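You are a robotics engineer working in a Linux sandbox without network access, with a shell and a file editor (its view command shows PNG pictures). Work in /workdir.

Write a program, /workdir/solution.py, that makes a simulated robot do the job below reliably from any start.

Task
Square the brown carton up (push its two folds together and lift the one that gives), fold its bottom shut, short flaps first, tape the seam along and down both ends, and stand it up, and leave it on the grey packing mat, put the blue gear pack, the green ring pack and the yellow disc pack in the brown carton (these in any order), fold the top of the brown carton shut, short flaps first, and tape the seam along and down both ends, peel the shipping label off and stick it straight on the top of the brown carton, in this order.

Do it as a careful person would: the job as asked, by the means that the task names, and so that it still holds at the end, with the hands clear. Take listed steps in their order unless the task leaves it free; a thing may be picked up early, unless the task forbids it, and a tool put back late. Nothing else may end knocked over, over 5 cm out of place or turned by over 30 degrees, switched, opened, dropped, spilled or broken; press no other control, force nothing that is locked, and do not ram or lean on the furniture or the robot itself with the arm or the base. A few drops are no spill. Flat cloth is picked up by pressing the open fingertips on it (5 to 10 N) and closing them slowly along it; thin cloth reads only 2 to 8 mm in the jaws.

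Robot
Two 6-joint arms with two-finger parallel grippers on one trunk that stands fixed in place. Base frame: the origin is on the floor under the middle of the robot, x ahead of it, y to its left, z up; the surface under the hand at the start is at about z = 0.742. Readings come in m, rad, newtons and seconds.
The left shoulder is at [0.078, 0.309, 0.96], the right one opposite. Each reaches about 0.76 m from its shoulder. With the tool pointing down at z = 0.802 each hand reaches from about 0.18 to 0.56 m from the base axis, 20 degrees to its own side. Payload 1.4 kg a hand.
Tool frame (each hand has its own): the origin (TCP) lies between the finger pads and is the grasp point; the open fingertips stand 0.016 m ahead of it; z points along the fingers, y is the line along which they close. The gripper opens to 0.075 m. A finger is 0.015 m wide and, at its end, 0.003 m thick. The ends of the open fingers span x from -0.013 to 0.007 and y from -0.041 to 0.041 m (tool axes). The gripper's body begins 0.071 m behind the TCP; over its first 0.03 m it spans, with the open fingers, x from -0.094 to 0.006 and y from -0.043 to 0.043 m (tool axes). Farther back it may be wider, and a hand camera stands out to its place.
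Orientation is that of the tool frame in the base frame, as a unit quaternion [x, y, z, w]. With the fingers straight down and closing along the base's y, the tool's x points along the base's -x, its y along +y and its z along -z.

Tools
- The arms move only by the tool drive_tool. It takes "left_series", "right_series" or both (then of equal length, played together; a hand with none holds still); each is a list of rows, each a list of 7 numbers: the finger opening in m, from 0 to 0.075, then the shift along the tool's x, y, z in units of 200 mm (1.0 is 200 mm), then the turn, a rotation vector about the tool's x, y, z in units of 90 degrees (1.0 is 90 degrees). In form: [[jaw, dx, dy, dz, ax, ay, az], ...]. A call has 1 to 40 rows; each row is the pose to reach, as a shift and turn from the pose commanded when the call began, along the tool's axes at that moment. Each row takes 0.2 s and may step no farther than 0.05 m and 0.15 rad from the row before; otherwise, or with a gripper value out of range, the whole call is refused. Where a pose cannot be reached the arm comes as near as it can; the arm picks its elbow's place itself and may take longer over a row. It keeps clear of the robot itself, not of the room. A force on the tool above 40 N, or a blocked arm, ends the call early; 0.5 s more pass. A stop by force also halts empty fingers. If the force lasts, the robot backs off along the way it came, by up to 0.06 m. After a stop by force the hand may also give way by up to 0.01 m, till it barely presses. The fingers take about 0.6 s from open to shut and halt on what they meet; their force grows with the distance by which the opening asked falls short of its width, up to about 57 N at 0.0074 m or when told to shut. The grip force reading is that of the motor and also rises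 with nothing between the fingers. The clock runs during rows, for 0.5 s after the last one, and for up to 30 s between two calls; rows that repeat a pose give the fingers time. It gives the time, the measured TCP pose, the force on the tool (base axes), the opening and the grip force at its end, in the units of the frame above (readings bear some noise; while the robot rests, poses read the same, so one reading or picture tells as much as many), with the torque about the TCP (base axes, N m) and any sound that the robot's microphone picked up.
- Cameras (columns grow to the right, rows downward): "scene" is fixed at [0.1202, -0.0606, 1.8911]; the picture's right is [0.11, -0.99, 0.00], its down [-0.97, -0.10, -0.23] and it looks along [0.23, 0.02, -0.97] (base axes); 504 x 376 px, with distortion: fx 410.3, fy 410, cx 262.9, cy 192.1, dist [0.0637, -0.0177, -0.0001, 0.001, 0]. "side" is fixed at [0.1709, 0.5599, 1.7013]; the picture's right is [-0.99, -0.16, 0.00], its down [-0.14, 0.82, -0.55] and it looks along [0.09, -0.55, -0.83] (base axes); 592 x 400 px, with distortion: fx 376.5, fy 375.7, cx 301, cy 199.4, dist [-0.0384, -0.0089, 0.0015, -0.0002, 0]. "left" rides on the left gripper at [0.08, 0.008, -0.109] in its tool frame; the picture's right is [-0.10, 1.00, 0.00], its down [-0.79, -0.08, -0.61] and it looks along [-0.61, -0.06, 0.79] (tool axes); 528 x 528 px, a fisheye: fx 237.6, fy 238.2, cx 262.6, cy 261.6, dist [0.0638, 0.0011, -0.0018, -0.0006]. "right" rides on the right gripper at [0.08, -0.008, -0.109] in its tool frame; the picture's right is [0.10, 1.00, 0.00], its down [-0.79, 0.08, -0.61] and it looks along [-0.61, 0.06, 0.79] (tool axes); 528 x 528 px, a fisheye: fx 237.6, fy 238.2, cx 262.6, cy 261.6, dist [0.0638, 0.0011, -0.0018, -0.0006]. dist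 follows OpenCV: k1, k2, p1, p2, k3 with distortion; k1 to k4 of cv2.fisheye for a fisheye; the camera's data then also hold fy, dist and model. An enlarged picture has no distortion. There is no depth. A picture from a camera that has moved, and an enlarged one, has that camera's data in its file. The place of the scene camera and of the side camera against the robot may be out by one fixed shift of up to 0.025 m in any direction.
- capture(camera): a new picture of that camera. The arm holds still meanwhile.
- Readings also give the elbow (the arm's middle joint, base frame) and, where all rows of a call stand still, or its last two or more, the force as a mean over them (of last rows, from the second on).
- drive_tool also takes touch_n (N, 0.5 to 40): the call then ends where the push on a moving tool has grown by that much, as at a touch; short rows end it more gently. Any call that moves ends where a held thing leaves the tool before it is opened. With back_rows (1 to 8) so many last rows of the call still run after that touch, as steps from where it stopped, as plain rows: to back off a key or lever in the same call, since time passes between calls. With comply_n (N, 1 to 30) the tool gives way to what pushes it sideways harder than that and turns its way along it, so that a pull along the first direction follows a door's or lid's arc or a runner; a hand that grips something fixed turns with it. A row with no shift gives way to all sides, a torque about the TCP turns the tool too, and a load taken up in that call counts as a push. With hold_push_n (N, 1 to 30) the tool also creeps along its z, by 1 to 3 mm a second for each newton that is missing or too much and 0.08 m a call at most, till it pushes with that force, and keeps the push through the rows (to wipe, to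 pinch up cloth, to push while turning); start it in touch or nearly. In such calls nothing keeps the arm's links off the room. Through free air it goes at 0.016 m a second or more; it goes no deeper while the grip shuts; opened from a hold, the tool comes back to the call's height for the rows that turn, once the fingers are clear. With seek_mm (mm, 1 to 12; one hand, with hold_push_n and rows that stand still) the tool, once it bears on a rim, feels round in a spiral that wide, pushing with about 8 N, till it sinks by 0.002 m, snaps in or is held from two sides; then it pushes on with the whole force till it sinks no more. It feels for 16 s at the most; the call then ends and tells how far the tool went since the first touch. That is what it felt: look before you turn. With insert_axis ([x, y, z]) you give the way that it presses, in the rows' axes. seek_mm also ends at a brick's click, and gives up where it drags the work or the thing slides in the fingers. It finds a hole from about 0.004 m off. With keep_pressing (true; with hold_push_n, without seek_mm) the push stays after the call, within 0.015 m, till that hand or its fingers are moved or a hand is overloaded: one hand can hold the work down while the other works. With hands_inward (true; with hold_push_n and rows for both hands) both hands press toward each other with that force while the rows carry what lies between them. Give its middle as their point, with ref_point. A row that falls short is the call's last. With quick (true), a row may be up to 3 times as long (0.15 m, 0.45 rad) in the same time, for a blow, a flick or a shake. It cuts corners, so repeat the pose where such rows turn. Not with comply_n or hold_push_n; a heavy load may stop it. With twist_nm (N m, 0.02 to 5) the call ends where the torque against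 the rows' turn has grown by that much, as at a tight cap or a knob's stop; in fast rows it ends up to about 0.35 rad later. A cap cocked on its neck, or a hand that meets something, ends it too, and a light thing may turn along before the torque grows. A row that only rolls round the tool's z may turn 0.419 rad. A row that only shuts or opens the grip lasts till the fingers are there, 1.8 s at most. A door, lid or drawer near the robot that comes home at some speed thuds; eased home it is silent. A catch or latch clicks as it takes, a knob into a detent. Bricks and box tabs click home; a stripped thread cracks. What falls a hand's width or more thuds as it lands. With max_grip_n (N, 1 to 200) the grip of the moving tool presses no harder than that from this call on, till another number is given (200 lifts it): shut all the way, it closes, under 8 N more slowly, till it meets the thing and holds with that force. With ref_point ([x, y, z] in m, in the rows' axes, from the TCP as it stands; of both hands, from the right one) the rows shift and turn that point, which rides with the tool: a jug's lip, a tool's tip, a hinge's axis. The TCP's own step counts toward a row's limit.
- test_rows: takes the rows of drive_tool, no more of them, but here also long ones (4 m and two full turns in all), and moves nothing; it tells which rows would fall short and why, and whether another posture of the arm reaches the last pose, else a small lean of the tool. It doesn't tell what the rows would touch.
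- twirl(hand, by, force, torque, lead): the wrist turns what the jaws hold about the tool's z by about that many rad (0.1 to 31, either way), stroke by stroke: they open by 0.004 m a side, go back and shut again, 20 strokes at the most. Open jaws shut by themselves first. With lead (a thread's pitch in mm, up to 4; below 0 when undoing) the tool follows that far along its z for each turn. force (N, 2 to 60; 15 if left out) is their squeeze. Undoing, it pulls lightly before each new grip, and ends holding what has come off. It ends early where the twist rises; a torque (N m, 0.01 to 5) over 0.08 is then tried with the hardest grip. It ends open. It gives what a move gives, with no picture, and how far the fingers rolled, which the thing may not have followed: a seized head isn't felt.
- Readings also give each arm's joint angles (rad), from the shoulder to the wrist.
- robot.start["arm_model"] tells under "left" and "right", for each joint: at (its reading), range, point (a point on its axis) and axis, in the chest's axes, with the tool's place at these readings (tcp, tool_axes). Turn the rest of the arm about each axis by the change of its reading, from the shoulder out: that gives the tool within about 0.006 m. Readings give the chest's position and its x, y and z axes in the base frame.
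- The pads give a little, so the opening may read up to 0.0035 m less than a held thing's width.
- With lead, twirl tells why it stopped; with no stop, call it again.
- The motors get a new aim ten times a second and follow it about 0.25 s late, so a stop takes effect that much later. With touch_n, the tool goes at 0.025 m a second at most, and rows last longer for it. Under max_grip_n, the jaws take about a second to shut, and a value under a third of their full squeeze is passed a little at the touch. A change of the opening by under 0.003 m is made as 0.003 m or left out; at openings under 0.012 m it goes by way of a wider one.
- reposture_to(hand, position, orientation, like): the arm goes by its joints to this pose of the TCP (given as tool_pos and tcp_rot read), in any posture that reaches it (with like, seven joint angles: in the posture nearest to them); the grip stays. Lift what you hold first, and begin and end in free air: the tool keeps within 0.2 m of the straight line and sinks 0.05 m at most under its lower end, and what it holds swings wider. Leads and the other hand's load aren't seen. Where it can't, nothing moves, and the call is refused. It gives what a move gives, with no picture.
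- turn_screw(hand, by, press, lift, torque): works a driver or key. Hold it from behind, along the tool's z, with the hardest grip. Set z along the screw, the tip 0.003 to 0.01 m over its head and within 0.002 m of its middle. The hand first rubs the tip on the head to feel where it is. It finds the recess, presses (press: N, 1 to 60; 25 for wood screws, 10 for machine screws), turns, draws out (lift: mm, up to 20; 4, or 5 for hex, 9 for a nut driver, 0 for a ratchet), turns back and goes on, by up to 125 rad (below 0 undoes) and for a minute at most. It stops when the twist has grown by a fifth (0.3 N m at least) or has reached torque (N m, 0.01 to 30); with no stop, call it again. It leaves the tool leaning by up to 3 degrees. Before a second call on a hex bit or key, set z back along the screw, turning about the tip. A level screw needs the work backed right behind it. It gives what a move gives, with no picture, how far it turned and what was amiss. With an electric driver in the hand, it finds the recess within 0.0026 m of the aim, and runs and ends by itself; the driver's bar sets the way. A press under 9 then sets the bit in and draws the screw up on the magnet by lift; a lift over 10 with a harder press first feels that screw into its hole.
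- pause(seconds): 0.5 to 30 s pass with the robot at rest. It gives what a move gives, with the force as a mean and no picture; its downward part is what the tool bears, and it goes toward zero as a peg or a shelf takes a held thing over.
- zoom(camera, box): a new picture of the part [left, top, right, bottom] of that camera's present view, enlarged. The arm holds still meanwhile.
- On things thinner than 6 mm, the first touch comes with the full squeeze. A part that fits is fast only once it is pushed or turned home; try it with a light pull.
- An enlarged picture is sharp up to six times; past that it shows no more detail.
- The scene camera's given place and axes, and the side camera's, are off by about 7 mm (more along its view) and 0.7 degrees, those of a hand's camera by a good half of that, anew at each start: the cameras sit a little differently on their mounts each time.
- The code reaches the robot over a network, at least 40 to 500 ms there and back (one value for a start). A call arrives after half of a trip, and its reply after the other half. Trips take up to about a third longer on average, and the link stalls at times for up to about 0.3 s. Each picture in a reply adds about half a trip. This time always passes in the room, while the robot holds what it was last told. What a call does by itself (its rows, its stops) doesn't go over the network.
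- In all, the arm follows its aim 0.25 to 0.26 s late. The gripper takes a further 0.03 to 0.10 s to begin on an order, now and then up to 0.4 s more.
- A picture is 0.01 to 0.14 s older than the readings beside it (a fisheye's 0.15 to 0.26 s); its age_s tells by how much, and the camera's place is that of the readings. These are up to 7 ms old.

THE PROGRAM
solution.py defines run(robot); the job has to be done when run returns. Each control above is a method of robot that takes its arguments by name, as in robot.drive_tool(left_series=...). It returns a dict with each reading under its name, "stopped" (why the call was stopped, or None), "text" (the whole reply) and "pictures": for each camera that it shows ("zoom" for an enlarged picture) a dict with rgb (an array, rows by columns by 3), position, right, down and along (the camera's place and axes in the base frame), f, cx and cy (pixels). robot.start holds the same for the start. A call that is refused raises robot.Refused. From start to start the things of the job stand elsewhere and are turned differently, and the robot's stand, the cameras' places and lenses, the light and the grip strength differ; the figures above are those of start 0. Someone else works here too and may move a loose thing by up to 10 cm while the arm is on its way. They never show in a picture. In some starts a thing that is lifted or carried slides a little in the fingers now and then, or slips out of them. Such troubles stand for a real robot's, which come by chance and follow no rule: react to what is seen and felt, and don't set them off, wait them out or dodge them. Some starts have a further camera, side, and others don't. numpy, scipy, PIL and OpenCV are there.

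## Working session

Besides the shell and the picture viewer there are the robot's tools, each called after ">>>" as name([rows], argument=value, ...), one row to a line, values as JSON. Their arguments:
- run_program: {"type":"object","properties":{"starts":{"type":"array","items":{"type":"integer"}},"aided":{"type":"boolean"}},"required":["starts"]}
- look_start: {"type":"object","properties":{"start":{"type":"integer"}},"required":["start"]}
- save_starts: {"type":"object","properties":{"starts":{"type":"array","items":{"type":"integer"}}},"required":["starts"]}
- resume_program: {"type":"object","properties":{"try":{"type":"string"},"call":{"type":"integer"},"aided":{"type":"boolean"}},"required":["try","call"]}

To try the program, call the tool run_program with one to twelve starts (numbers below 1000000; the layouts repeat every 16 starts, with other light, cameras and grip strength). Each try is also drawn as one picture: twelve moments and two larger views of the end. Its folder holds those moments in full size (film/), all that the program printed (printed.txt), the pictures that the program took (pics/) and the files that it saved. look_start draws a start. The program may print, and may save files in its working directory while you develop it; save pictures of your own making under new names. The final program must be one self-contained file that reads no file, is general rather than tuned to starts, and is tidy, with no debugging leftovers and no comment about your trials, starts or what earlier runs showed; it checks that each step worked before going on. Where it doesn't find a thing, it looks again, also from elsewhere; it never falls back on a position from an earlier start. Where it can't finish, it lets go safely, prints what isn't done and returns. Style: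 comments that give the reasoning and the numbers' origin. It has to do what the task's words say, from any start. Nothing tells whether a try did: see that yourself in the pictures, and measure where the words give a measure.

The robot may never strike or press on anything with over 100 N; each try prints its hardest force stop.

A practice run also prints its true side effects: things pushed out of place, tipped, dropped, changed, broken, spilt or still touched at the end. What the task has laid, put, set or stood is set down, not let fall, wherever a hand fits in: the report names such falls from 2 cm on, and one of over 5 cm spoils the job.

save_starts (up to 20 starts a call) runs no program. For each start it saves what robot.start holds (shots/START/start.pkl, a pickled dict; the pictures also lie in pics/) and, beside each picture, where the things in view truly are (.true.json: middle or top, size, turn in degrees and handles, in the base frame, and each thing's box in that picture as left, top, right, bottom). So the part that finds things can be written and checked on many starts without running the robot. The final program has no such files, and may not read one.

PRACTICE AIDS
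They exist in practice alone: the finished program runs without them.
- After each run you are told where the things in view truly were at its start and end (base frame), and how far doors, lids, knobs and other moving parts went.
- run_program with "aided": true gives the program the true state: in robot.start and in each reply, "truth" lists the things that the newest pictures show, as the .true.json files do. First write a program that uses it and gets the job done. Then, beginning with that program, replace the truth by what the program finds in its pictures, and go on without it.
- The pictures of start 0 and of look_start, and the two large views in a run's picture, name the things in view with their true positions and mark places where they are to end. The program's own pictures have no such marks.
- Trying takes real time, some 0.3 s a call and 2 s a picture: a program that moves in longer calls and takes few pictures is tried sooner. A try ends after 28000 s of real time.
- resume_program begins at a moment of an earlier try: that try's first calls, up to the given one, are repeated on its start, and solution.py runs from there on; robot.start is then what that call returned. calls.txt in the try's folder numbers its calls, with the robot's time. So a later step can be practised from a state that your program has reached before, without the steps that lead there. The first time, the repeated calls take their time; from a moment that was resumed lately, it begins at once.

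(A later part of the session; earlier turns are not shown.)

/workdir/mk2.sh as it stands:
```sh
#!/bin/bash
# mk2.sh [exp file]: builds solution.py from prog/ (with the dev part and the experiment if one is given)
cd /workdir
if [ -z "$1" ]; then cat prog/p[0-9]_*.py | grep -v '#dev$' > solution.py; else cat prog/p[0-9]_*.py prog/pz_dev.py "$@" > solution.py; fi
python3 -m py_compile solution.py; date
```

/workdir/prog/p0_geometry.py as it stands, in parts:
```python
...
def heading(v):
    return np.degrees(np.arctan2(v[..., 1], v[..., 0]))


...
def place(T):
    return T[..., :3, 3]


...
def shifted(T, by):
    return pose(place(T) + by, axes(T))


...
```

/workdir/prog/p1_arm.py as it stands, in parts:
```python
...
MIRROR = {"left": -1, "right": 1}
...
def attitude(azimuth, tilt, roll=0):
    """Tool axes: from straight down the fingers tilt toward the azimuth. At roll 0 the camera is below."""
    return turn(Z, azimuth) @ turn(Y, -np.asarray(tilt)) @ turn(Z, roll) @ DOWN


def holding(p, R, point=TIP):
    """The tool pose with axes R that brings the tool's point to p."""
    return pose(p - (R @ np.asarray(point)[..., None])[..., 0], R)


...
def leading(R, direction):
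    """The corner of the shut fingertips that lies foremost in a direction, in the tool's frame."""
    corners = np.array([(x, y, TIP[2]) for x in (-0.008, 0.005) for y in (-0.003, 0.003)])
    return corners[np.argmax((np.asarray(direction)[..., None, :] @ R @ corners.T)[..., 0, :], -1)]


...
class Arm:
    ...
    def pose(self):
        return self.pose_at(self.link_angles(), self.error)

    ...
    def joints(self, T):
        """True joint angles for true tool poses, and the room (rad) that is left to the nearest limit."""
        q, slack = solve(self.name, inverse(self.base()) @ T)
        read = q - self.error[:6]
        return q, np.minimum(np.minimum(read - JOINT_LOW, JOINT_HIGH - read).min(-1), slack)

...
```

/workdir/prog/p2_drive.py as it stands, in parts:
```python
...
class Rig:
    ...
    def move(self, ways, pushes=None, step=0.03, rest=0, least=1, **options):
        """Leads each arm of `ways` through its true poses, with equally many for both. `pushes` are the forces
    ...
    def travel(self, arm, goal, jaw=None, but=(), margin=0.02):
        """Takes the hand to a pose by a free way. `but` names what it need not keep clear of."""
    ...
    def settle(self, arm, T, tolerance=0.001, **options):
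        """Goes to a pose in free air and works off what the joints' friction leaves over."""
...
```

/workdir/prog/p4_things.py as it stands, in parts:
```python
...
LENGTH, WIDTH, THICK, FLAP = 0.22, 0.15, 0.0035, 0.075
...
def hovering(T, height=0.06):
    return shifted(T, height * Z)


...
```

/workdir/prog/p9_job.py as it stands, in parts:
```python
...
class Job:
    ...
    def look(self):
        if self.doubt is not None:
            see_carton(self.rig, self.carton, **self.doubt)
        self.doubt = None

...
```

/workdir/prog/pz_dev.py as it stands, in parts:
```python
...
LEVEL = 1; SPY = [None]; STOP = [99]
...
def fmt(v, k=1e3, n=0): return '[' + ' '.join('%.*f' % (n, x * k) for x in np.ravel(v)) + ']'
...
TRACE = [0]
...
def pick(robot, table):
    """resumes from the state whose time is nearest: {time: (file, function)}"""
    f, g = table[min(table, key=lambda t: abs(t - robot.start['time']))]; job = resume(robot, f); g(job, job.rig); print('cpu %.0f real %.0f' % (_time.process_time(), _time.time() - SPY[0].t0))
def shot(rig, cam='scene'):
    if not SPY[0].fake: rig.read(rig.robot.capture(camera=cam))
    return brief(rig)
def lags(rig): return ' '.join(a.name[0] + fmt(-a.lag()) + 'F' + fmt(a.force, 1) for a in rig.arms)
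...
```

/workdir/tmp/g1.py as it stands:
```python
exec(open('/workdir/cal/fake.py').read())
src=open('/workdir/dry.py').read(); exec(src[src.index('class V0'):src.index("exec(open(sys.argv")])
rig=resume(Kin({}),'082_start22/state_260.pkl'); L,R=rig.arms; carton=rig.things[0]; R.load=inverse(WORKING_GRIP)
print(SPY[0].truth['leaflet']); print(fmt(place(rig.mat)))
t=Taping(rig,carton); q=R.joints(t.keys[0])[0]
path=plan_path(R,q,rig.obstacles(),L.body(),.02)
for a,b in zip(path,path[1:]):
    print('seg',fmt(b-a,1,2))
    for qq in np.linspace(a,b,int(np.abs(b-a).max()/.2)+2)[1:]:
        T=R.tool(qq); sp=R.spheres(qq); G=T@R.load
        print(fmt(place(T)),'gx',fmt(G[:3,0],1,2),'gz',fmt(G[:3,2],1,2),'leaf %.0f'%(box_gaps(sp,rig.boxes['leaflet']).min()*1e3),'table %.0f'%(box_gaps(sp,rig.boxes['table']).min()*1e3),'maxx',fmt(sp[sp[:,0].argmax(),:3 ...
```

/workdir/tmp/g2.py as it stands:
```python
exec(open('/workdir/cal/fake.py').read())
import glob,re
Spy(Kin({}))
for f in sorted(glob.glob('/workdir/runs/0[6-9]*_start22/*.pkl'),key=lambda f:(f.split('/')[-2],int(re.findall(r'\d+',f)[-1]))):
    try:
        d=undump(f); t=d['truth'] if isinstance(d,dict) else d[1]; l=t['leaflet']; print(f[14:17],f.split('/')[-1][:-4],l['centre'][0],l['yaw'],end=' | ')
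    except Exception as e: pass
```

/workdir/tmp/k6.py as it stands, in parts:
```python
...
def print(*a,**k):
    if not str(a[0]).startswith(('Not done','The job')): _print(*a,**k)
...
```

```bash
cd /workdir; cat prog/p8_fill.py; cat exp/g1.py exp/g2.py
```

```text
# ---------------------------------------------------------------------------------------------------------
# The packs. The hand fits into the carton only straight down, lengthwise and within 0.009 m of its middle, and
# the short top flaps need both ends free. So the first long pack is pushed aside, the second one takes its
# place, and the small one goes on top of that.
# ---------------------------------------------------------------------------------------------------------
FLOOR = 0.009               # over the mat: two layers of flaps and the tape
PACK_OPENING, PACK_SQUEEZE = 0.066, 35
OVER_FLAPS = MAT_Z + 0.235  # a height of the TCP at which a held pack clears the open flaps


def pack_grip(pack, tilt=0, along=0):
    """In the pack's frame: the fingers close across its width and reach 0.014 m down its sides."""
    return holding(np.multiply.outer(along, X) + Z * (pack.halves[0, 2] - 0.014), attitude(0, tilt))


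def alike(pack, share):
    """One of the poses in which the pack would lie just as it does, for a share from 0 to 1."""
    count = 2 if pack.halves[0, 0] > 1.2 * pack.halves[0, 1] else 4
    return pack.pose @ pose(0 * Z, turn(Z, np.floor(share * count) * 360 / count))


def way_down(tools, lean):
    """From over the open flaps down to poses of the right hand. So high up, its wrist may have to lean outward."""
    outward = unit((place(tools) - ARM_BASE["right"]) * (1, 1, 0))
    tops = np.concatenate([(OVER_FLAPS - place(tools)[..., 2:]) * Z, np.cross(outward, Z) * np.radians(lean)[..., None]], -1)
    return np.stack([nudged(tools, tops * np.repeat(shares, 3)) for shares in ((1, 1), (0.65, 0.25), (0.3, 0), (0, 0))], -3)


def inside(carton, pack):
    """Where the pack lies in the carton (along, across, up), or None if it isn't in there."""
    at = carry(inverse(carton.foot), place(pack.pose))
    return at if (np.abs(at) < (LENGTH / 2, WIDTH / 2, 2 * SHORT_CREASE)).all() else None


def take_pack(rig, arm, pack, like, grip):
    pack.pose = like
    pick_up(rig, arm, pack, like @ grip, PACK_OPENING, 2 * pack.halves[0, 1], PACK_SQUEEZE)


def upright_grips(rig, pack, poses):
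    """How well the right hand could take the pack from straight above at each of these poses."""
    grips = poses @ pack_grip(pack)
    return np.minimum(*(rig.freedom(rig.right, T, PACK_OPENING, but=[pack.name], beside=FAR_AWAY)
                        for T in (grips, hovering(grips))))


def free_spots(rig, pack):
    """Poses on the table, the freest first; if possible, only those at which the right hand takes the pack upright."""
    near = max(0.25, rig.mat[0, 3] - 0.18)      # the table ends 0.23 m before the mat's middle
    spots = flat_pose(*np.mgrid[near:near + 0.17:0.02, -0.08:0.24:0.02, 0:360:22.5].reshape(3, -1), pack.rest_z)
    gap = np.min([box_gaps(carry_spheres(spots, pack.spheres), box).min(1) for box in rig.obstacles([pack.name, "table"])], 0)
    spots = spots[np.argsort(-gap)][:max((gap > 0.025).sum(), 1)]
    ready = spots[upright_grips(rig, pack, spots) > 0.6]
    return ready if len(ready) else spots


def bring_pack(rig, pack, spots):
    """A leaning hand reaches farther. It brings the pack to one of the spots."""
    def make(share, tilt, along, rank, way_round):
        likes, grips = alike(pack, share), pack_grip(pack, tilt, along * (pack.halves[0, 0] - 0.016))
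        goals = spots[(rank * len(spots)).astype(int)] @ flat_pose(0, 0, 180 * (way_round > 0), 0)
        way = np.stack([likes @ grips, goals @ grips], 1)
        return np.concatenate([way, hovering(way)], 1), likes, goals, grips

    arm, (_, like, goal, grip) = first_of(lambda arm: (arm, rig.plan(
        arm, f"bring the {pack.name}", make, [(0, 1), (-35, 10, 60), (-1, 0, 1), (0, 0, 0.999), (-1, 1)],
        dict.fromkeys(range(4), {}), gap=PACK_OPENING, but=[pack.name], beside=FAR_AWAY)), rig.arms)
    rig.park(rig.other(arm))
    take_pack(rig, arm, pack, like, grip)
    rig.travel(arm, hovering(goal, 0.04) @ inverse(arm.load))
    set_down(rig, arm, goal, PACK_OPENING)


def lower_pack(rig, carton, across, floor):
    """Takes the held pack down through the middle of the opening, then over to `across`, and sets it down."""
    arm, pack = rig.right, rig.right.held
    opening = 2 * pack.halves[0, 1] + 0.007
    packs = [thing.name for thing in rig.things if thing.name.endswith("pack")]

    def make(way_round, along, middle, lean):
        # A pack that has sunk or tipped in the fingers touches down with its lowest corner.
        below = carry(arm.load, pack.halves[0] * list(itertools.product((-1, 1), repeat=3)))[:, 2].max()
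        puts = pose(np.c_[along, middle, 0 * along + floor + below], attitude(180 * (way_round > 0), 0))
        return way_down(carton.foot @ hovering(puts, 0.012), lean), carton.foot @ shifted(puts, np.outer(across - middle, Y))

    def plan():
        return rig.plan(arm, f"put the {pack.name} in", make, [(-1, 1), (-0.012, 0, 0.012), (-0.01, 0, 0.01), (0, 0, 30)],
                        dict.fromkeys(range(4), {}), gap=opening, but=["carton", *packs], touched=carton.boxes(),
                        beside=FAR_AWAY)

    rig.travel(arm, plan()[0][0])
    see_held(rig, arm)
    confirm(rig, arm, carton)
    way, put = plan()
    arm.point = TIP
    rig.travel(arm, way[0])
    rig.settle(arm, way[1], 0.002, step=0.015)
    rig.move({arm: [way[2], hovering(put, 0.04)]}, step=0.012)
    watch(rig, arm)  #dev
    set_down(rig, arm, put @ arm.load, opening)
    rig.move({arm: way[1::-1]}, step=0.02)


def look_inside(rig, carton, packs):
    """Looks from straight above, past the open flaps, and corrects the poses of the carton and of the packs."""
    arm = rig.right

    def make(azimuth, tilt, roll, height):
        tools = holding(carry(carton.foot, np.outer(height, Z)), attitude(azimuth, tilt, roll), camera_place(arm.name))
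        return [only(in_sight(arm, tools, carton.corners()[:32]) > 0.95, tools[:, None])]

    tools, = rig.plan(arm, "look into the carton", make, [(-180, 180), (0, 15, 45), (-180, 180), (0.3, 0.34, 0.4)], {0: {}})
    rig.travel(arm, tools[0])
    view, before = take_view(rig, arm), carton.pose
    carton.fit([view], np.r_[on_table(0.01, 4), np.full(9, 2)], reaches=(14, 10, 7, 5, 3))
    report(rig, carton, [view], (before, 0))  #dev
    for pack in packs:
        pack.pose = carton.pose @ inverse(before) @ pack.pose
        old = pack.pose  #dev
        pack.fit([view], np.r_[0.015, 0.015, 0.002, np.radians([2, 2, 10])], (400, 150, 150))
        report(rig, pack, [view], (old, 0))  #dev


def push_aside(rig, carton, pack, side):
    """The shut fingertips go down beside the pack and push it to a long wall."""
    arm, (along, across, up) = rig.right, inside(carton, pack)
    behind, last = side * across - pack.halves[0, 1], WIDTH / 2 - 2 * pack.halves[0, 1]
    # 0.012 m above their end, where they meet the pack's edge, the fingers are 0.009 m thick on either side.
    track = np.array([(np.clip(along, -0.006, 0.006), side * b, up + pack.halves[0, 2] + z) for b, z in (
        (behind - 0.016, 0.01), (behind - 0.016, -0.012), (behind - 0.009, -0.012), (last - 0.009, -0.012), (last - 0.018, 0.01))])

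    def make(way_round, first, second, lean):
        leans = side * (np.outer(first, (1, 1, 1, 0, 0)) + np.outer(second, (0, 0, 0, 1, 1)))
        way = carton.foot @ holding(track, turn(X, leans) @ attitude(180 * (way_round > 0), 0)[:, None])
        return [np.concatenate([way_down(way[:, 0], lean), way[:, 1:-1], way_down(way[:, -1], lean)[:, ::-1]], 1)]

    way, = rig.plan(arm, f"push the {pack.name} aside", make, [(-1, 1), (-20, -5, 5), (-5, 0, 15), (0, 0, 30)],
                    dict.fromkeys((0, 1, 2, 4, 6, 9, 10), {}), gap=0, but=["carton", pack.name],
                    touched=carton.boxes(), beside=FAR_AWAY)
    arm.point = TIP
    rig.travel(arm, way[0], 0)
    rig.move({arm: way[1:3]}, step=0.02)
    rig.settle(arm, way[3], 0.002, step=0.015)
    rig.move({arm: way[4:6]}, step=0.005)
    rig.move({arm: way[6]}, {arm: 0.5 * 9.81 * pack.mass * side * carton.pose[:3, 1]}, step=0.004, rest=3)
    watch(rig, arm)  #dev
    rig.move({arm: way[7:]}, {arm: np.zeros((4, 3))}, step=0.02, least=2)
    pack.pose = shifted(pack.pose, side * (last - behind) * carton.pose[:3, 1])


# ---------------------------------------------------------------------------------------------------------
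# The label. The leaflet shows it square to the seam, between the seam and a long edge.
# ---------------------------------------------------------------------------------------------------------
class Labelling:
    """The plan to pinch the label where it sticks out of the feeder, peel it off and lay it on the carton. It clings
    to the lower finger, so the other hand's fingertip holds it down while that finger draws back."""

    def __init__(self, rig, arm, feeder, carton):
        self.rig, self.arm, self.helper, self.feeder, self.carton = rig, arm, rig.other(arm), feeder, carton
        label = feeder.pose @ pose(LABEL_PLACE)

        def make(along, azimuth, tilt, side, across, way_round):
            pinches, roll = np.outer(along, X) - 0.012 * Y, 90 * np.sign(side)
            peel = label @ holding(pinches, attitude(90 + azimuth, tilt, roll))
            spots = carton.pose @ flat_pose(0, np.sign(across) * 0.036, np.sign(way_round) * 90, LONG_CREASE + THICK / 2)
            # The label curls a little toward the fingers, so these land 0.005 m nearer to its middle.
            lay = spots @ holding(pinches + vec(0, 0.005, 0.003), attitude(90 + azimuth, 55, roll))
            return np.stack([peel @ pose(-0.04 * Z), peel, shifted(peel, 0.03 * Z - 0.01 * label[:3, 1]),
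                             shifted(peel, 0.08 * Z - 0.03 * label[:3, 1]), hovering(lay, 0.04), lay], 1), spots

        self.way, self.spot = rig.plan(
            arm, "peel the label", make, [(-0.02, 0, 0.02), (-75, 0, 75), (45, 60, 80), (-1, 1), (-1, 1), (-1, 1)],
            {0: {}, 1: {"touched": feeder.boxes()[:1], "but": ["feeder"]}, 3: {}, 4: {},
             5: {"gap": 0, "touched": carton.boxes(), "but": ["carton"], "tip": 0.05}}, gap=0.02, beside=FAR_AWAY)

    def peel(self):
        rig, arm = self.rig, self.arm
        arm.point = TIP
        rig.park(self.helper)
        rig.travel(arm, self.way[0], 0.02)
        way = confirm(rig, arm, self.feeder) @ self.way[:4]
        rig.settle(arm, way[1], step=0.01)
        rig.set_jaw(arm, 0, max_grip_n=200)
        note('   label gap', arm.gap)  #dev
        rig.move({arm: way[2]}, step=0.005)
        rig.move({arm: way[3]}, step=0.01)

    def plan_presses(self, spots, beside):
        def make(azimuth, tilt, roll):
            R = attitude(azimuth, tilt, roll)
            way = holding(carry(self.spot, spots), R[:, None], leading(R, -Z)[:, None])
            return np.concatenate([hovering(way[:, :1], 0.02), way], 1), leading(R, -Z)

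        return self.rig.plan(self.helper, "press the label", make, [(-180, 180), (0, 25, 45), (-180, 180)],
                             dict.fromkeys((0, 1, len(spots)), {}), gap=0, but=["carton"], touched=self.carton.boxes(),
                             beside=beside)

    def stick(self):
        rig, arm, helper = self.rig, self.arm, self.helper
        rig.travel(arm, self.way[4])
        moved = confirm(rig, arm, self.carton)
        lay, self.spot = moved @ self.way[5], moved @ self.spot
        spheres, ahead = arm.spheres(arm.joints(lay)[0], 0.012), unit(lay[:3, 2] * (1, 1, 0))
        press, helper.point = self.plan_presses([carry(inverse(self.spot), carry(lay, TIP) + 0.021 * ahead) * (1, 1, 0)],
                                                spheres[norm(spheres[:, :3] - place(lay)) > 0.03])
        rig.settle(arm, hovering(lay, 0.012), step=0.01)
        rig.move({arm: hovering(lay, 0.004)}, step=0.003, rest=1)
        rig.move({arm: lay}, {arm: -2 * Z}, step=0.003, rest=2)
        rig.travel(helper, press[0], 0)
        rig.move({helper: press[1]}, step=0.005)
        rig.move({helper: press[1]}, {helper: -8 * Z}, least=3, rest=1)
        watch(rig, arm, helper)  #dev
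        rig.move({arm: hovering(lay, 0.002)}, {arm: 0 * Z}, rest=1)
        rig.set_jaw(arm, 0.012)
        rig.shift(arm, 0.003 * Z - 0.036 * ahead, step=0.003, rest=1)
        rig.shift(arm, 0.03 * Z - 0.03 * ahead, step=0.01)
        rig.move({helper: press[0]}, {helper: 0 * Z}, least=2)
        rig.park(arm)

    def smooth(self):
        """Dabs the label down, from its middle to its corners."""
        rig, helper = self.rig, self.helper
        spots = [(x, y, 0) for x in (0, -0.026, 0.026) for y in (-0.013, 0.013)]
        presses, helper.point = self.plan_presses(spots, self.arm.body())
        rig.travel(helper, presses[0], 0)
        for T in presses[1:]:
            rig.move({helper: [hovering(T, 0.012), T, T, T, hovering(T, 0.012)]},
                     {helper: np.outer((0, 0, -8, -8, 0), Z)}, step=0.008, least=2)

def spied(name, cam='scene'):
    """logs every move made inside the function of that name"""
    owner, key = (globals(), name) if '.' not in name else (None, name.split('.')[1])
    f = globals()[name] if owner else getattr(globals()[name.split('.')[0]], key)
    def g(*a, **k):
        global LEVEL
        old, lv = Rig.move, LEVEL; print('  >', name); spy_moves(None, cam); LEVEL = 3
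        try: return f(*a, **k)
        finally: Rig.move = old; LEVEL = lv
    if owner: owner[key] = g
    else: setattr(globals()[name.split('.')[0]], key, g)
def run(robot):
    global LEVEL; LEVEL=1; TRACE[:]=[0]; to_file()
    spied('carry_by_ends')
    for n in ('lower_pack','push_aside','Labelling.peel','Labelling.stick'): spied(n,None)
    try: Job(Spy(robot)).work()
    except Exception:
        import traceback; print('END', traceback.format_exc()[-600:])
    print('END real %.0f cpu %.0f'%(_time.time()-SPY[0].t0,_time.process_time()))

def a(job,rig):
    global LEVEL; LEVEL=3; TRACE[:]=[1]
    old=Rig.move
    def move(self,ways,pushes=None,*x,**k):
        old(self,ways,pushes,*x,**k)
        if len(ways)==2: print('  m',SPY[0].n,*(a.name[0]+fmt(a.where())+fmt(-a.lag())+'F'+fmt(a.force,1) for a in ways),shot(self))
    Rig.move=move; job.slide(); job.look()
def b(job,rig):
    global LEVEL; LEVEL=3; TRACE[:]=1,'b'
    job.look(); spy_moves(rig); job.fold('back'); job.look()
    drag_carton(rig,job.carton,job.goal('bottom up')); job.doubt={}; job.look()
def run(robot): pick(robot,{100:('094_start18/state_51.pkl',a),404:('094_start19/state_197.pkl',b)})
```

```bash
cd /workdir; for s in 20 21 16 17; do echo "--- $s"; grep -n -A16 "> carry_by_ends" runs/099_start$s/log.txt | cut -c1-210 | head -${N:-36}; done 2>&1 | head -120
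```

```text
--- 20
49:  > carry_by_ends
50-   plan l carry the carton 1.00 [-0 54 91]
51-   plan r carry the carton 1.00 [-10 56 147]
52-    m 301 l[435 -15 841][0 0 -5]F[0 0 0] [365 -164 866] -88 t89 rw=87
53-    m 303 l[437 -38 825][1 -0 -2]F[0 0 0] [365 -164 866] -88 t89 rw=87
54-    m 305 r[445 -302 845][-0 1 -2]F[0 0 0] [365 -164 866] -88 t89 rw=87
55-    m 307 r[446 -281 826][1 -0 -1]F[0 0 0] [365 -164 866] -88 t89 rw=87
56-    m 309 l[439 -47 828][2 -2 1]F[0 -1 0] r[444 -272 828][-1 1 1]F[-0 1 0] [365 -164 866] -88 t89 rw=87
57-    m 311 l[440 -48 828][3 -2 2]F[0 -5 1] r[444 -271 828][-0 1 1]F[-0 5 1] [365 -164 867] -88 t89 rw=87
58-    m 313 l[355 -63 901][2 -14 14]F[0 -5 1] r[355 -266 891][-6 9 3]F[-0 5 1] [362 -182 866] -82 t89 rw=87
59-    m 315 l[494 -58 901][-4 -17 14]F[0 -5 1] r[514 -252 892][-4 14 5]F[-0 5 1] [492 -226 868] -48 t90 rw=87
60-    m 317 l[496 -58 850][-3 -18 14]F[0 -5 1] r[515 -252 843][-3 15 6]F[-0 5 1] [494 -226 868] -48 t90 rw=87
61-    m 319 l[502 -47 843][3 -7 7]F[0 -0 0] r[517 -258 839][-1 9 3]F[-0 0 0] [494 -226 868] -47 t90 rw=87
62-    m 321 l[497 -12 856][1 -1 -1]F[0 -0 0] r[522 -297 857][2 -0 0]F[-0 0 0] [494 -226 868] -47 t90 rw=87
63-   fits [-0.27 -0.77 0.15 0.50]
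64-   fits [-0.27 -0.77 0.15 0.50 0.15 0.48]
65-  saw 335 carton 0.75 [560 -170 870] yaw 138.6 [87 90 96 90 105 0 1 0 3] moved [52 -16 75] [0.1 -0.1 -136.4]
--
67:  > carry_by_ends
68-   plan l carry the carton 1.00 [4 55 87]
69-   plan r carry the carton -2.58 [-55 48 31] 0:reach 7:T0#27=-40
70-   plan l carry the carton 1.00 [-0 57 105]
71-   plan r carry the carton -2.80 [-55 66 45] 5:reach 7:T0#27=-43
72-Trouble with the step 'stand the carton up': the right hand has no room to carry the carton.
73-  saw 344 carton 0.83 [561 -170 870] yaw -41.8 [87 91 105 90 96 -1 2 0 0] moved [1 0 -0] [-0.0 0.3 -0.4]
74-      err [0.5 -0.3 1.9] -0.3 bbf=90 fbf=90 lbf=94 rbf=96 btf=2 ftf=-1 ltf=1 rtf=-0 bw=93 lw=87 rw=87
75:  > carry_by_ends
76-   plan l carry the carton 1.00 [2 56 95]
77-   plan r carry the carton -2.60 [-55 48 31] 0:reach 7:T0#27=-40
78-   plan l carry the carton 1.00 [-1 55 101]
79-   plan r carry the carton -2.76 [-55 68 45] 0:reach 5:reach 7:T0#27=-42
80-Trouble with the step 'stand the carton up': the right hand has no room to carry the carton.
81-  saw 352 carton 0.78 [561 -169 869] yaw -42.0 [87 91 105 90 96 -1 2 1 0] moved [-0 0 -0] [0.2 -0.3 -0.2]
82-      err [0.0 0.1 1.2] -0.4 bbf=90 fbf=90 lbf=94 rbf=96 btf=2 ftf=-1 ltf=1 rtf=-0 bw=93 lw=87 rw=87
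83:  > carry_by_ends
84-   plan l carry the carton 1.00 [4 54 78]
--- 21
50:  > carry_by_ends
51-   plan l carry the carton 1.00 [0 55 85]
52-   plan r carry the carton 1.00 [-25 54 158]
53-    m 335 l[401 -120 847][-1 0 1]F[0 0 0] [344 -269 866] -82 t89 rw=87
54-    m 337 l[404 -143 826][-1 -1 -1]F[0 0 0] [344 -269 866] -82 t89 rw=87
55-    m 339 r[438 -404 845][-0 1 -3]F[0 0 0] [344 -269 866] -82 t89 rw=87
56-    m 341 r[436 -385 825][0 -2 -2]F[0 0 0] [344 -269 866] -82 t89 rw=87
57-    m 343 r[436 -383 826][0 -2 -3]F[0 0 0] [344 -269 866] -82 t89 rw=87
58-    m 345 l[406 -151 830][0 -1 4]F[0 -1 0] r[434 -375 826][-0 1 -1]F[-0 1 0] [344 -269 866] -82 t89 rw=87
59-    m 347 l[407 -151 830][1 -1 3]F[1 -5 1] r[436 -374 827][1 1 0]F[-1 5 1] [344 -270 866] -82 t89 rw=87
60-    m 349 l[326 -166 895][3 -6 9]F[1 -5 1] r[350 -384 887][-2 2 -0]F[-1 5 1] [283 -288 732] -81 t23 rw=87
61-    m 351 l[446 -164 907][-3 -16 20]F[0 -5 1] r[465 -358 889][-4 16 2]F[-0 5 1] [289 -283 735] -78 t24 rw=87
62-    m 353 l[448 -165 856][-1 -17 20]F[0 -5 1] r[465 -358 840][-4 16 4]F[-0 5 1] [288 -283 735] -78 t24 rw=87
63-    m 355 l[449 -155 844][0 -7 7]F[0 -0 0] r[468 -367 837][-1 8 1]F[-0 0 0] [288 -283 735] -78 t24 rw=87
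64-    m 357 l[447 -118 852][1 -0 -4]F[0 -0 0] r[472 -405 855][1 -1 -1]F[-0 0 0] [288 -283 735] -78 t24 rw=87
65-   fits [-1.49 -1.19 -0.06 0.12]
66-   fits [-1.49 -1.19 -0.06 0.12 -0.01 0.00]
--- 16
57:  > carry_by_ends
58-   plan l carry the carton 1.00 [5 54 93]
59-   plan r carry the carton 1.00 [-4 55 -172]
60-    m 347 l[420 -8 845][2 1 -2]F[0 0 0] [342 -156 868] -93 t90 rw=87
61-    m 349 l[416 -32 828][-1 -1 0]F[0 0 0] [342 -156 868] -93 t90 rw=87
62-    m 351 r[403 -294 848][-2 2 -0]F[0 0 0] [342 -156 868] -93 t90 rw=87
63-    m 353 r[407 -275 828][1 -1 0]F[0 0 0] [342 -156 868] -93 t90 rw=87
64-    m 355 l[417 -40 830][1 -1 2]F[-0 -1 0] r[407 -266 827][1 -0 -1]F[0 1 0] [342 -154 868] -92 t90 rw=87
65-    m 357 l[418 -40 829][1 -1 2]F[-0 -5 1] r[407 -266 827][1 0 -1]F[0 5 1] [342 -154 868] -92 t90 rw=87
66-    m 359 l[333 -38 888][-1 -3 1]F[-0 -5 1] r[322 -262 889][-1 0 2]F[0 5 1] [275 -157 869] -89 t90 rw=87
67-    m 361 l[411 -39 891][1 -2 4]F[0 -5 1] r[429 -262 890][-1 1 3]F[-0 5 1] [355 -163 869] -83 t90 rw=87
68-    m 363 l[413 -39 842][2 -1 6]F[0 -5 1] r[432 -263 840][2 1 3]F[-0 5 1] [355 -164 868] -83 t90 rw=87
69-    m 365 l[413 -37 838][3 1 2]F[0 -0 0] r[432 -262 837][3 1 0]F[-0 0 0] [355 -163 868] -83 t90 rw=87
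70-    m 367 l[410 -6 854][2 1 -2]F[0 -0 0] r[433 -294 855][0 -1 -1]F[-0 0 0] [355 -163 868] -83 t90 rw=87
71-  saw 372 carton 0.84 [425 -148 869] yaw -83.0 [87 91 100 90 106 2 -0 2 1] moved [5 3 75] [0.1 0.3 2.0]
72-      err [0.0 -0.4 1.7] 0.0 bbf=90 fbf=90 lbf=94 rbf=101 btf=2 ftf=1 ltf=1 rtf=-0 bw=93 lw=87 rw=87
73:  > carry_by_ends
74-   plan l carry the carton 1.00 [-2 54 100]
75-   plan r carry the carton 1.00 [-5 54 177]
76-    m 373 l[406 -5 845][-2 0 -3]F[0 0 0] [355 -163 868] -83 t90 rw=87
77-    m 375 l[408 -28 827][-2 -1 -0]F[0 0 0] [355 -163 868] -83 t90 rw=87
78-    m 377 r[441 -289 848][-1 1 1]F[0 0 0] [355 -163 868] -83 t90 rw=87
79-    m 379 r[440 -268 825][1 0 -2]F[0 0 0] [355 -163 868] -83 t90 rw=87
80-    m 381 r[439 -268 826][1 1 -2]F[0 0 0] [355 -163 868] -83 t90 rw=87
81-    m 383 l[410 -36 829][-1 -1 1]F[0 -1 0] r[439 -261 825][1 -0 -2]F[-0 1 0] [355 -163 868] -83 t90 rw=87
82-    m 385 l[411 -37 828][0 -1 0]F[1 -5 1] r[440 -260 826][2 0 -1]F[-1 5 1] [356 -163 869] -83 t90 rw=87
83-    m 387 l[329 -47 889][1 -2 2]F[1 -5 1] r[355 -269 889][-1 2 2]F[-1 5 1] [340 -172 883] -76 t96 rw=87
84-    m 389 l[412 -50 902][2 -13 15]F[0 -5 1] r[425 -251 895][-5 12 8]F[-0 5 1] [405 -201 868] -59 t90 rw=87
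85-    m 391 l[410 -50 849][-0 -13 12]F[0 -5 1] r[428 -251 847][-1 13 10]F[-0 5 1] [408 -202 868] -58 t90 rw=87
86-    m 393 l[411 -43 843][1 -5 7]F[0 -0 0] r[432 -256 842][2 8 5]F[-0 0 0] [409 -202 868] -58 t90 rw=87
87-    m 395 l[409 -8 854][1 -0 -2]F[0 -0 0] r[433 -295 856][0 -1 -1]F[-0 0 0] [409 -202 868] -58 t90 rw=87
88-   fits [-0.17 -0.12 0.21 0.72]
89-  saw 400 carton 0.72 [467 -151 871] yaw -58.5 [87 91 100 90 106 -0 0 3 3] moved [47 -1 77] [0.1 0.2 26.5]
--
91:  > carry_by_ends
92-   plan l carry the carton 1.00 [2 54 80]
--- 17
47:  > carry_by_ends
48-   plan l carry the carton 1.00 [-83 56 92]
49-   plan r carry the carton 1.00 [-13 53 160]
50-    m 328 l[402 -76 845][-1 -0 -3]F[0 0 0] [337 -217 868] -87 t90 rw=87
51-    m 330 l[404 -97 826][0 0 -2]F[0 0 0] [337 -217 868] -87 t90 rw=87
52-    m 332 r[417 -360 846][-1 2 -2]F[0 0 0] [337 -217 868] -87 t90 rw=87
53-    m 334 r[417 -340 827][-0 0 -1]F[0 0 0] [337 -217 868] -87 t90 rw=87
54-    m 336 l[406 -106 830][1 -1 2]F[0 -1 0] r[416 -331 827][-0 1 -1]F[-0 1 0] [337 -217 868] -87 t90 rw=87
55-    m 338 l[407 -106 829][3 -1 1]F[0 -5 1] r[417 -331 827][1 1 -1]F[-0 5 1] [337 -217 869] -87 t90 rw=87
56-    m 340 l[322 -123 905][1 -14 18]F[0 -5 1] r[328 -325 895][-5 11 7]F[-0 5 1] [330 -237 868] -80 t90 rw=87
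57-    m 342 l[410 -114 904][-0 -14 17]F[0 -5 1] r[424 -312 892][-6 13 5]F[-0 5 1] [400 -254 868] -59 t90 rw=87
58-    m 344 l[409 -113 852][-2 -13 15]F[0 -5 1] r[426 -312 843][-4 14 7]F[-0 5 1] [401 -254 868] -59 t90 rw=87
59-    m 346 l[412 -105 844][2 -5 8]F[0 -0 0] r[430 -317 839][-0 8 3]F[-0 0 0] [403 -254 868] -59 t90 rw=87
60-    m 348 l[408 -68 855][0 1 -1]F[0 -0 0] r[435 -356 857][3 -1 0]F[-0 0 0] [403 -254 868] -59 t90 rw=87
61-   fits [-0.08 -0.16 0.36 0.77]
62-  saw 353 carton 0.77 [467 -220 870] yaw -59.0 [88 91 97 91 115 -1 -0 1 1] moved [47 -7 76] [0.1 -0.1 26.0]
63-      err [-0.1 -0.4 1.9] 0.1 bbf=90 fbf=90 lbf=99 rbf=99 btf=1 ftf=-1 ltf=1 rtf=-0 bw=93 lw=87 rw=87
64:  > carry_by_ends
65-   plan l carry the carton 1.00 [259 55 90]
66-   plan r carry the carton 0.86 [-44 52 -180] 1:T0#75=17 5:T0#75=17 7:T0#75=17
67-    m 354 l[393 -97 848][-0 0 -0]F[0 0 0] [403 -254 868] -59 t90 rw=87
68-    m 356 l[405 -114 827][0 2 -1]F[0 0 0] [403 -254 868] -59 t90 rw=87
69-    m 358 r[541 -343 846][0 -0 -2]F[0 0 0] [403 -254 868] -59 t90 rw=87
70-    m 360 r[529 -325 826][-1 -1 -2]F[0 0 0] [403 -254 868] -59 t90 rw=87
71-    m 362 r[529 -324 825][-1 -0 -4]F[0 0 0] [403 -254 868] -59 t90 rw=87
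72-    m 364 r[532 -325 833][2 -1 2]F[0 0 0] [403 -254 868] -59 t90 rw=87
73-    m 366 r[527 -322 825][-2 1 -3]F[0 0 0] [403 -254 868] -59 t90 rw=87
```

```bash
cd /workdir; ls runs | tail -30
```

```text
077_start22
078_start22
079_start22
080_start22
081_start22
082_start22
083_start22
084_start22
085_start22
086_start22
087_start22
088_start22
089_start22
090_start22
091_start22
092_start22
093_start22
094_start18
094_start19
094_start21
095_start18
096_start19
097_start19
098_start18
099_start16
099_start17
099_start20
099_start21
099_start22
099_start26
```

```bash
cd /workdir; cat > exp/g3.py <<'EOF'
def squeeze_test(job, rig, rolls, squeezes, up=0.018, height=-0.042):
    carton = job.carton; axle = carton.pose @ pose(Z * height); G = {}
    for arm, (az, tilt, roll) in zip(rig.arms, rolls):
        inward = -MIRROR[arm.name] * axle[:3, 0]
        R = attitude(heading(inward) + az, tilt, roll); p = leading(R, inward)
        T = holding(place(axle) - inward * (LENGTH / 2 + THICK), R, p); G[arm] = T, inward
        arm.point = p
        print(arm.name, 'room %.2f' % arm.joints(T)[1], fmt(p))
        rig.travel(arm, shifted(T, 0.02 * Z - 0.03 * inward), 0)
        rig.settle(arm, shifted(T, -0.008 * inward), 0.002, step=0.012)
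    def lead(dz, s, **o):
        rig.move({a: hovering(T, dz) for a, (T, i) in G.items()}, {a: s * (i + 0.1 * Z) for a, (T, i) in G.items()}, **o)
        print('  dz %.0f s %.0f' % (dz * 1e3, s), SPY[0].n, lags(rig), shot(rig))
    lead(0, 1, step=0.004)
    for s in squeezes:
        lead(0, s, least=3, rest=2); lead(up / 2, s, least=2, rest=1); lead(up, s, least=2, rest=1); lead(0, s, least=3, rest=1)
    lead(0, 0, least=3)
    rig.move({a: shifted(T, 0.02 * Z - 0.03 * i) for a, (T, i) in G.items()}, step=0.01)
def a(job, rig):
    global LEVEL; LEVEL = 1; TRACE[:] = [1]
    job.look()
    squeeze_test(job, rig, [(0, 54, 91), (-10, 56, 147)], (5, 9), up=0.012)
    job.doubt = {}; job.look()
    squeeze_test(job, rig, [(0, 54, 180), (0, 56, 180)], (5, 9), up=0.012, height=-0.03)
def run(robot): pick(robot, {576: ('099_start20/state_296.pkl', a)})
EOF
./mk2.sh exp/g3.py; python3 dry.py exp/g3.py 2>&1 | tail -30; cat dry.py | head -30
```

```text
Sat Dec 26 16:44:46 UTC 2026
left room 0.75 [5 -3 16]
right room 0.38 [5 -3 16]
  dz 0 s 1 7 l[-0 0 0]F[0 0 0] r[0 0 -0]F[0 0 0] [365 -164 866] -88 t89 rw=87
  dz 0 s 5 8 l[-0 0 0]F[0 0 0] r[0 0 -0]F[0 0 0] [365 -164 866] -88 t89 rw=87
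  dz 6 s 5 9 l[-0 0 0]F[0 0 0] r[0 0 -0]F[0 0 0] [365 -164 866] -88 t89 rw=87
  dz 12 s 5 10 l[-0 0 -0]F[0 0 0] r[-0 0 -0]F[0 0 0] [365 -164 866] -88 t89 rw=87
  dz 0 s 5 11 l[-0 0 0]F[0 0 0] r[-0 0 -0]F[0 0 0] [365 -164 866] -88 t89 rw=87
  dz 0 s 9 12 l[-0 0 0]F[0 0 0] r[-0 0 -0]F[0 0 0] [365 -164 866] -88 t89 rw=87
  dz 6 s 9 13 l[-0 0 0]F[0 0 0] r[-0 0 -0]F[0 0 0] [365 -164 866] -88 t89 rw=87
  dz 12 s 9 14 l[-0 0 0]F[0 0 0] r[-0 0 0]F[0 0 0] [365 -164 866] -88 t89 rw=87
  dz 0 s 9 15 l[-0 0 0]F[0 0 0] r[-0 0 0]F[0 0 0] [365 -164 866] -88 t89 rw=87
  dz 0 s 0 16 l[-0 0 0]F[0 0 0] r[-0 0 0]F[0 0 0] [365 -164 866] -88 t89 rw=87
left room -0.26 [5 -3 16]
Traceback (most recent call last):
  File "/workdir/dry.py", line 16, in <module>
    run(Kin({}))
    ~~~^^^^^^^^^
  File "<string>", line 25, in run
  File "/workdir/prog/pz_dev.py", line 122, in pick
    f, g = table[min(table, key=lambda t: abs(t - robot.start['time']))]; job = resume(robot, f); g(job, job.rig); print('cpu %.0f real %.0f' % (_time.process_time(), _time.time() - SPY[0].t0))
                                                                                                  ~^^^^^^^^^^^^^^
  File "<string>", line 24, in a
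  File "<string>", line 9, in squeeze_test
  File "/workdir/prog/p2_drive.py", line 208, in travel
    raise Mishap(f"the {arm.name} hand can't reach a pose")
Mishap: the left hand can't reach a pose
"""dry.py exp/fX.py: runs an experiment that begins with resume() on the kinematic fake"""
exec(open('/workdir/cal/fake.py').read())
class V0:
    lens={'f':237}; fit=1
    def project(s,p): return vec(260,260)
    def sees(s,p): return True
def take_view(rig,arm):
    v=V0(); v.frame=arm.aim@pose(camera_place(arm.name)); v.mount=np.eye(4); return v
Kin.zoom=Kin.capture=Kin.pause=lambda s,**k:s.reply()
def resume(robot,f):
    s=Spy(robot); s.fake=1; job,t=undump('/workdir/runs/'+f); s.truth=t; rig=getattr(job,'rig',job); upgrade(rig)
    for a in rig.arms:
        robot.T[a.name]=a.aim; a.command_for=lambda q,push,before,a=a: chain(a.name,q)[0]; a.link_angles=lambda a=a:a.q; a.error=a.error*0; a.command=a.aim
    rig.read(robot.reply()); return job
exec(open(sys.argv[1]).read())
run(Kin({}))
```

```bash
cd /workdir; sed -i 's/\[(0, 54, 180), (0, 56, 180)\]/[(10, 54, 140), (0, 56, 180)]/' exp/g3.py; ./mk2.sh exp/g3.py; python3 dry.py exp/g3.py 2>&1 | grep -v dz | tail -30
```

```text
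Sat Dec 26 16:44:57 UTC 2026
left room 0.75 [5 -3 16]
right room 0.38 [5 -3 16]
left room 0.24 [5 -3 16]
right room 0.19 [5 -3 16]
cpu 2 real 1
```

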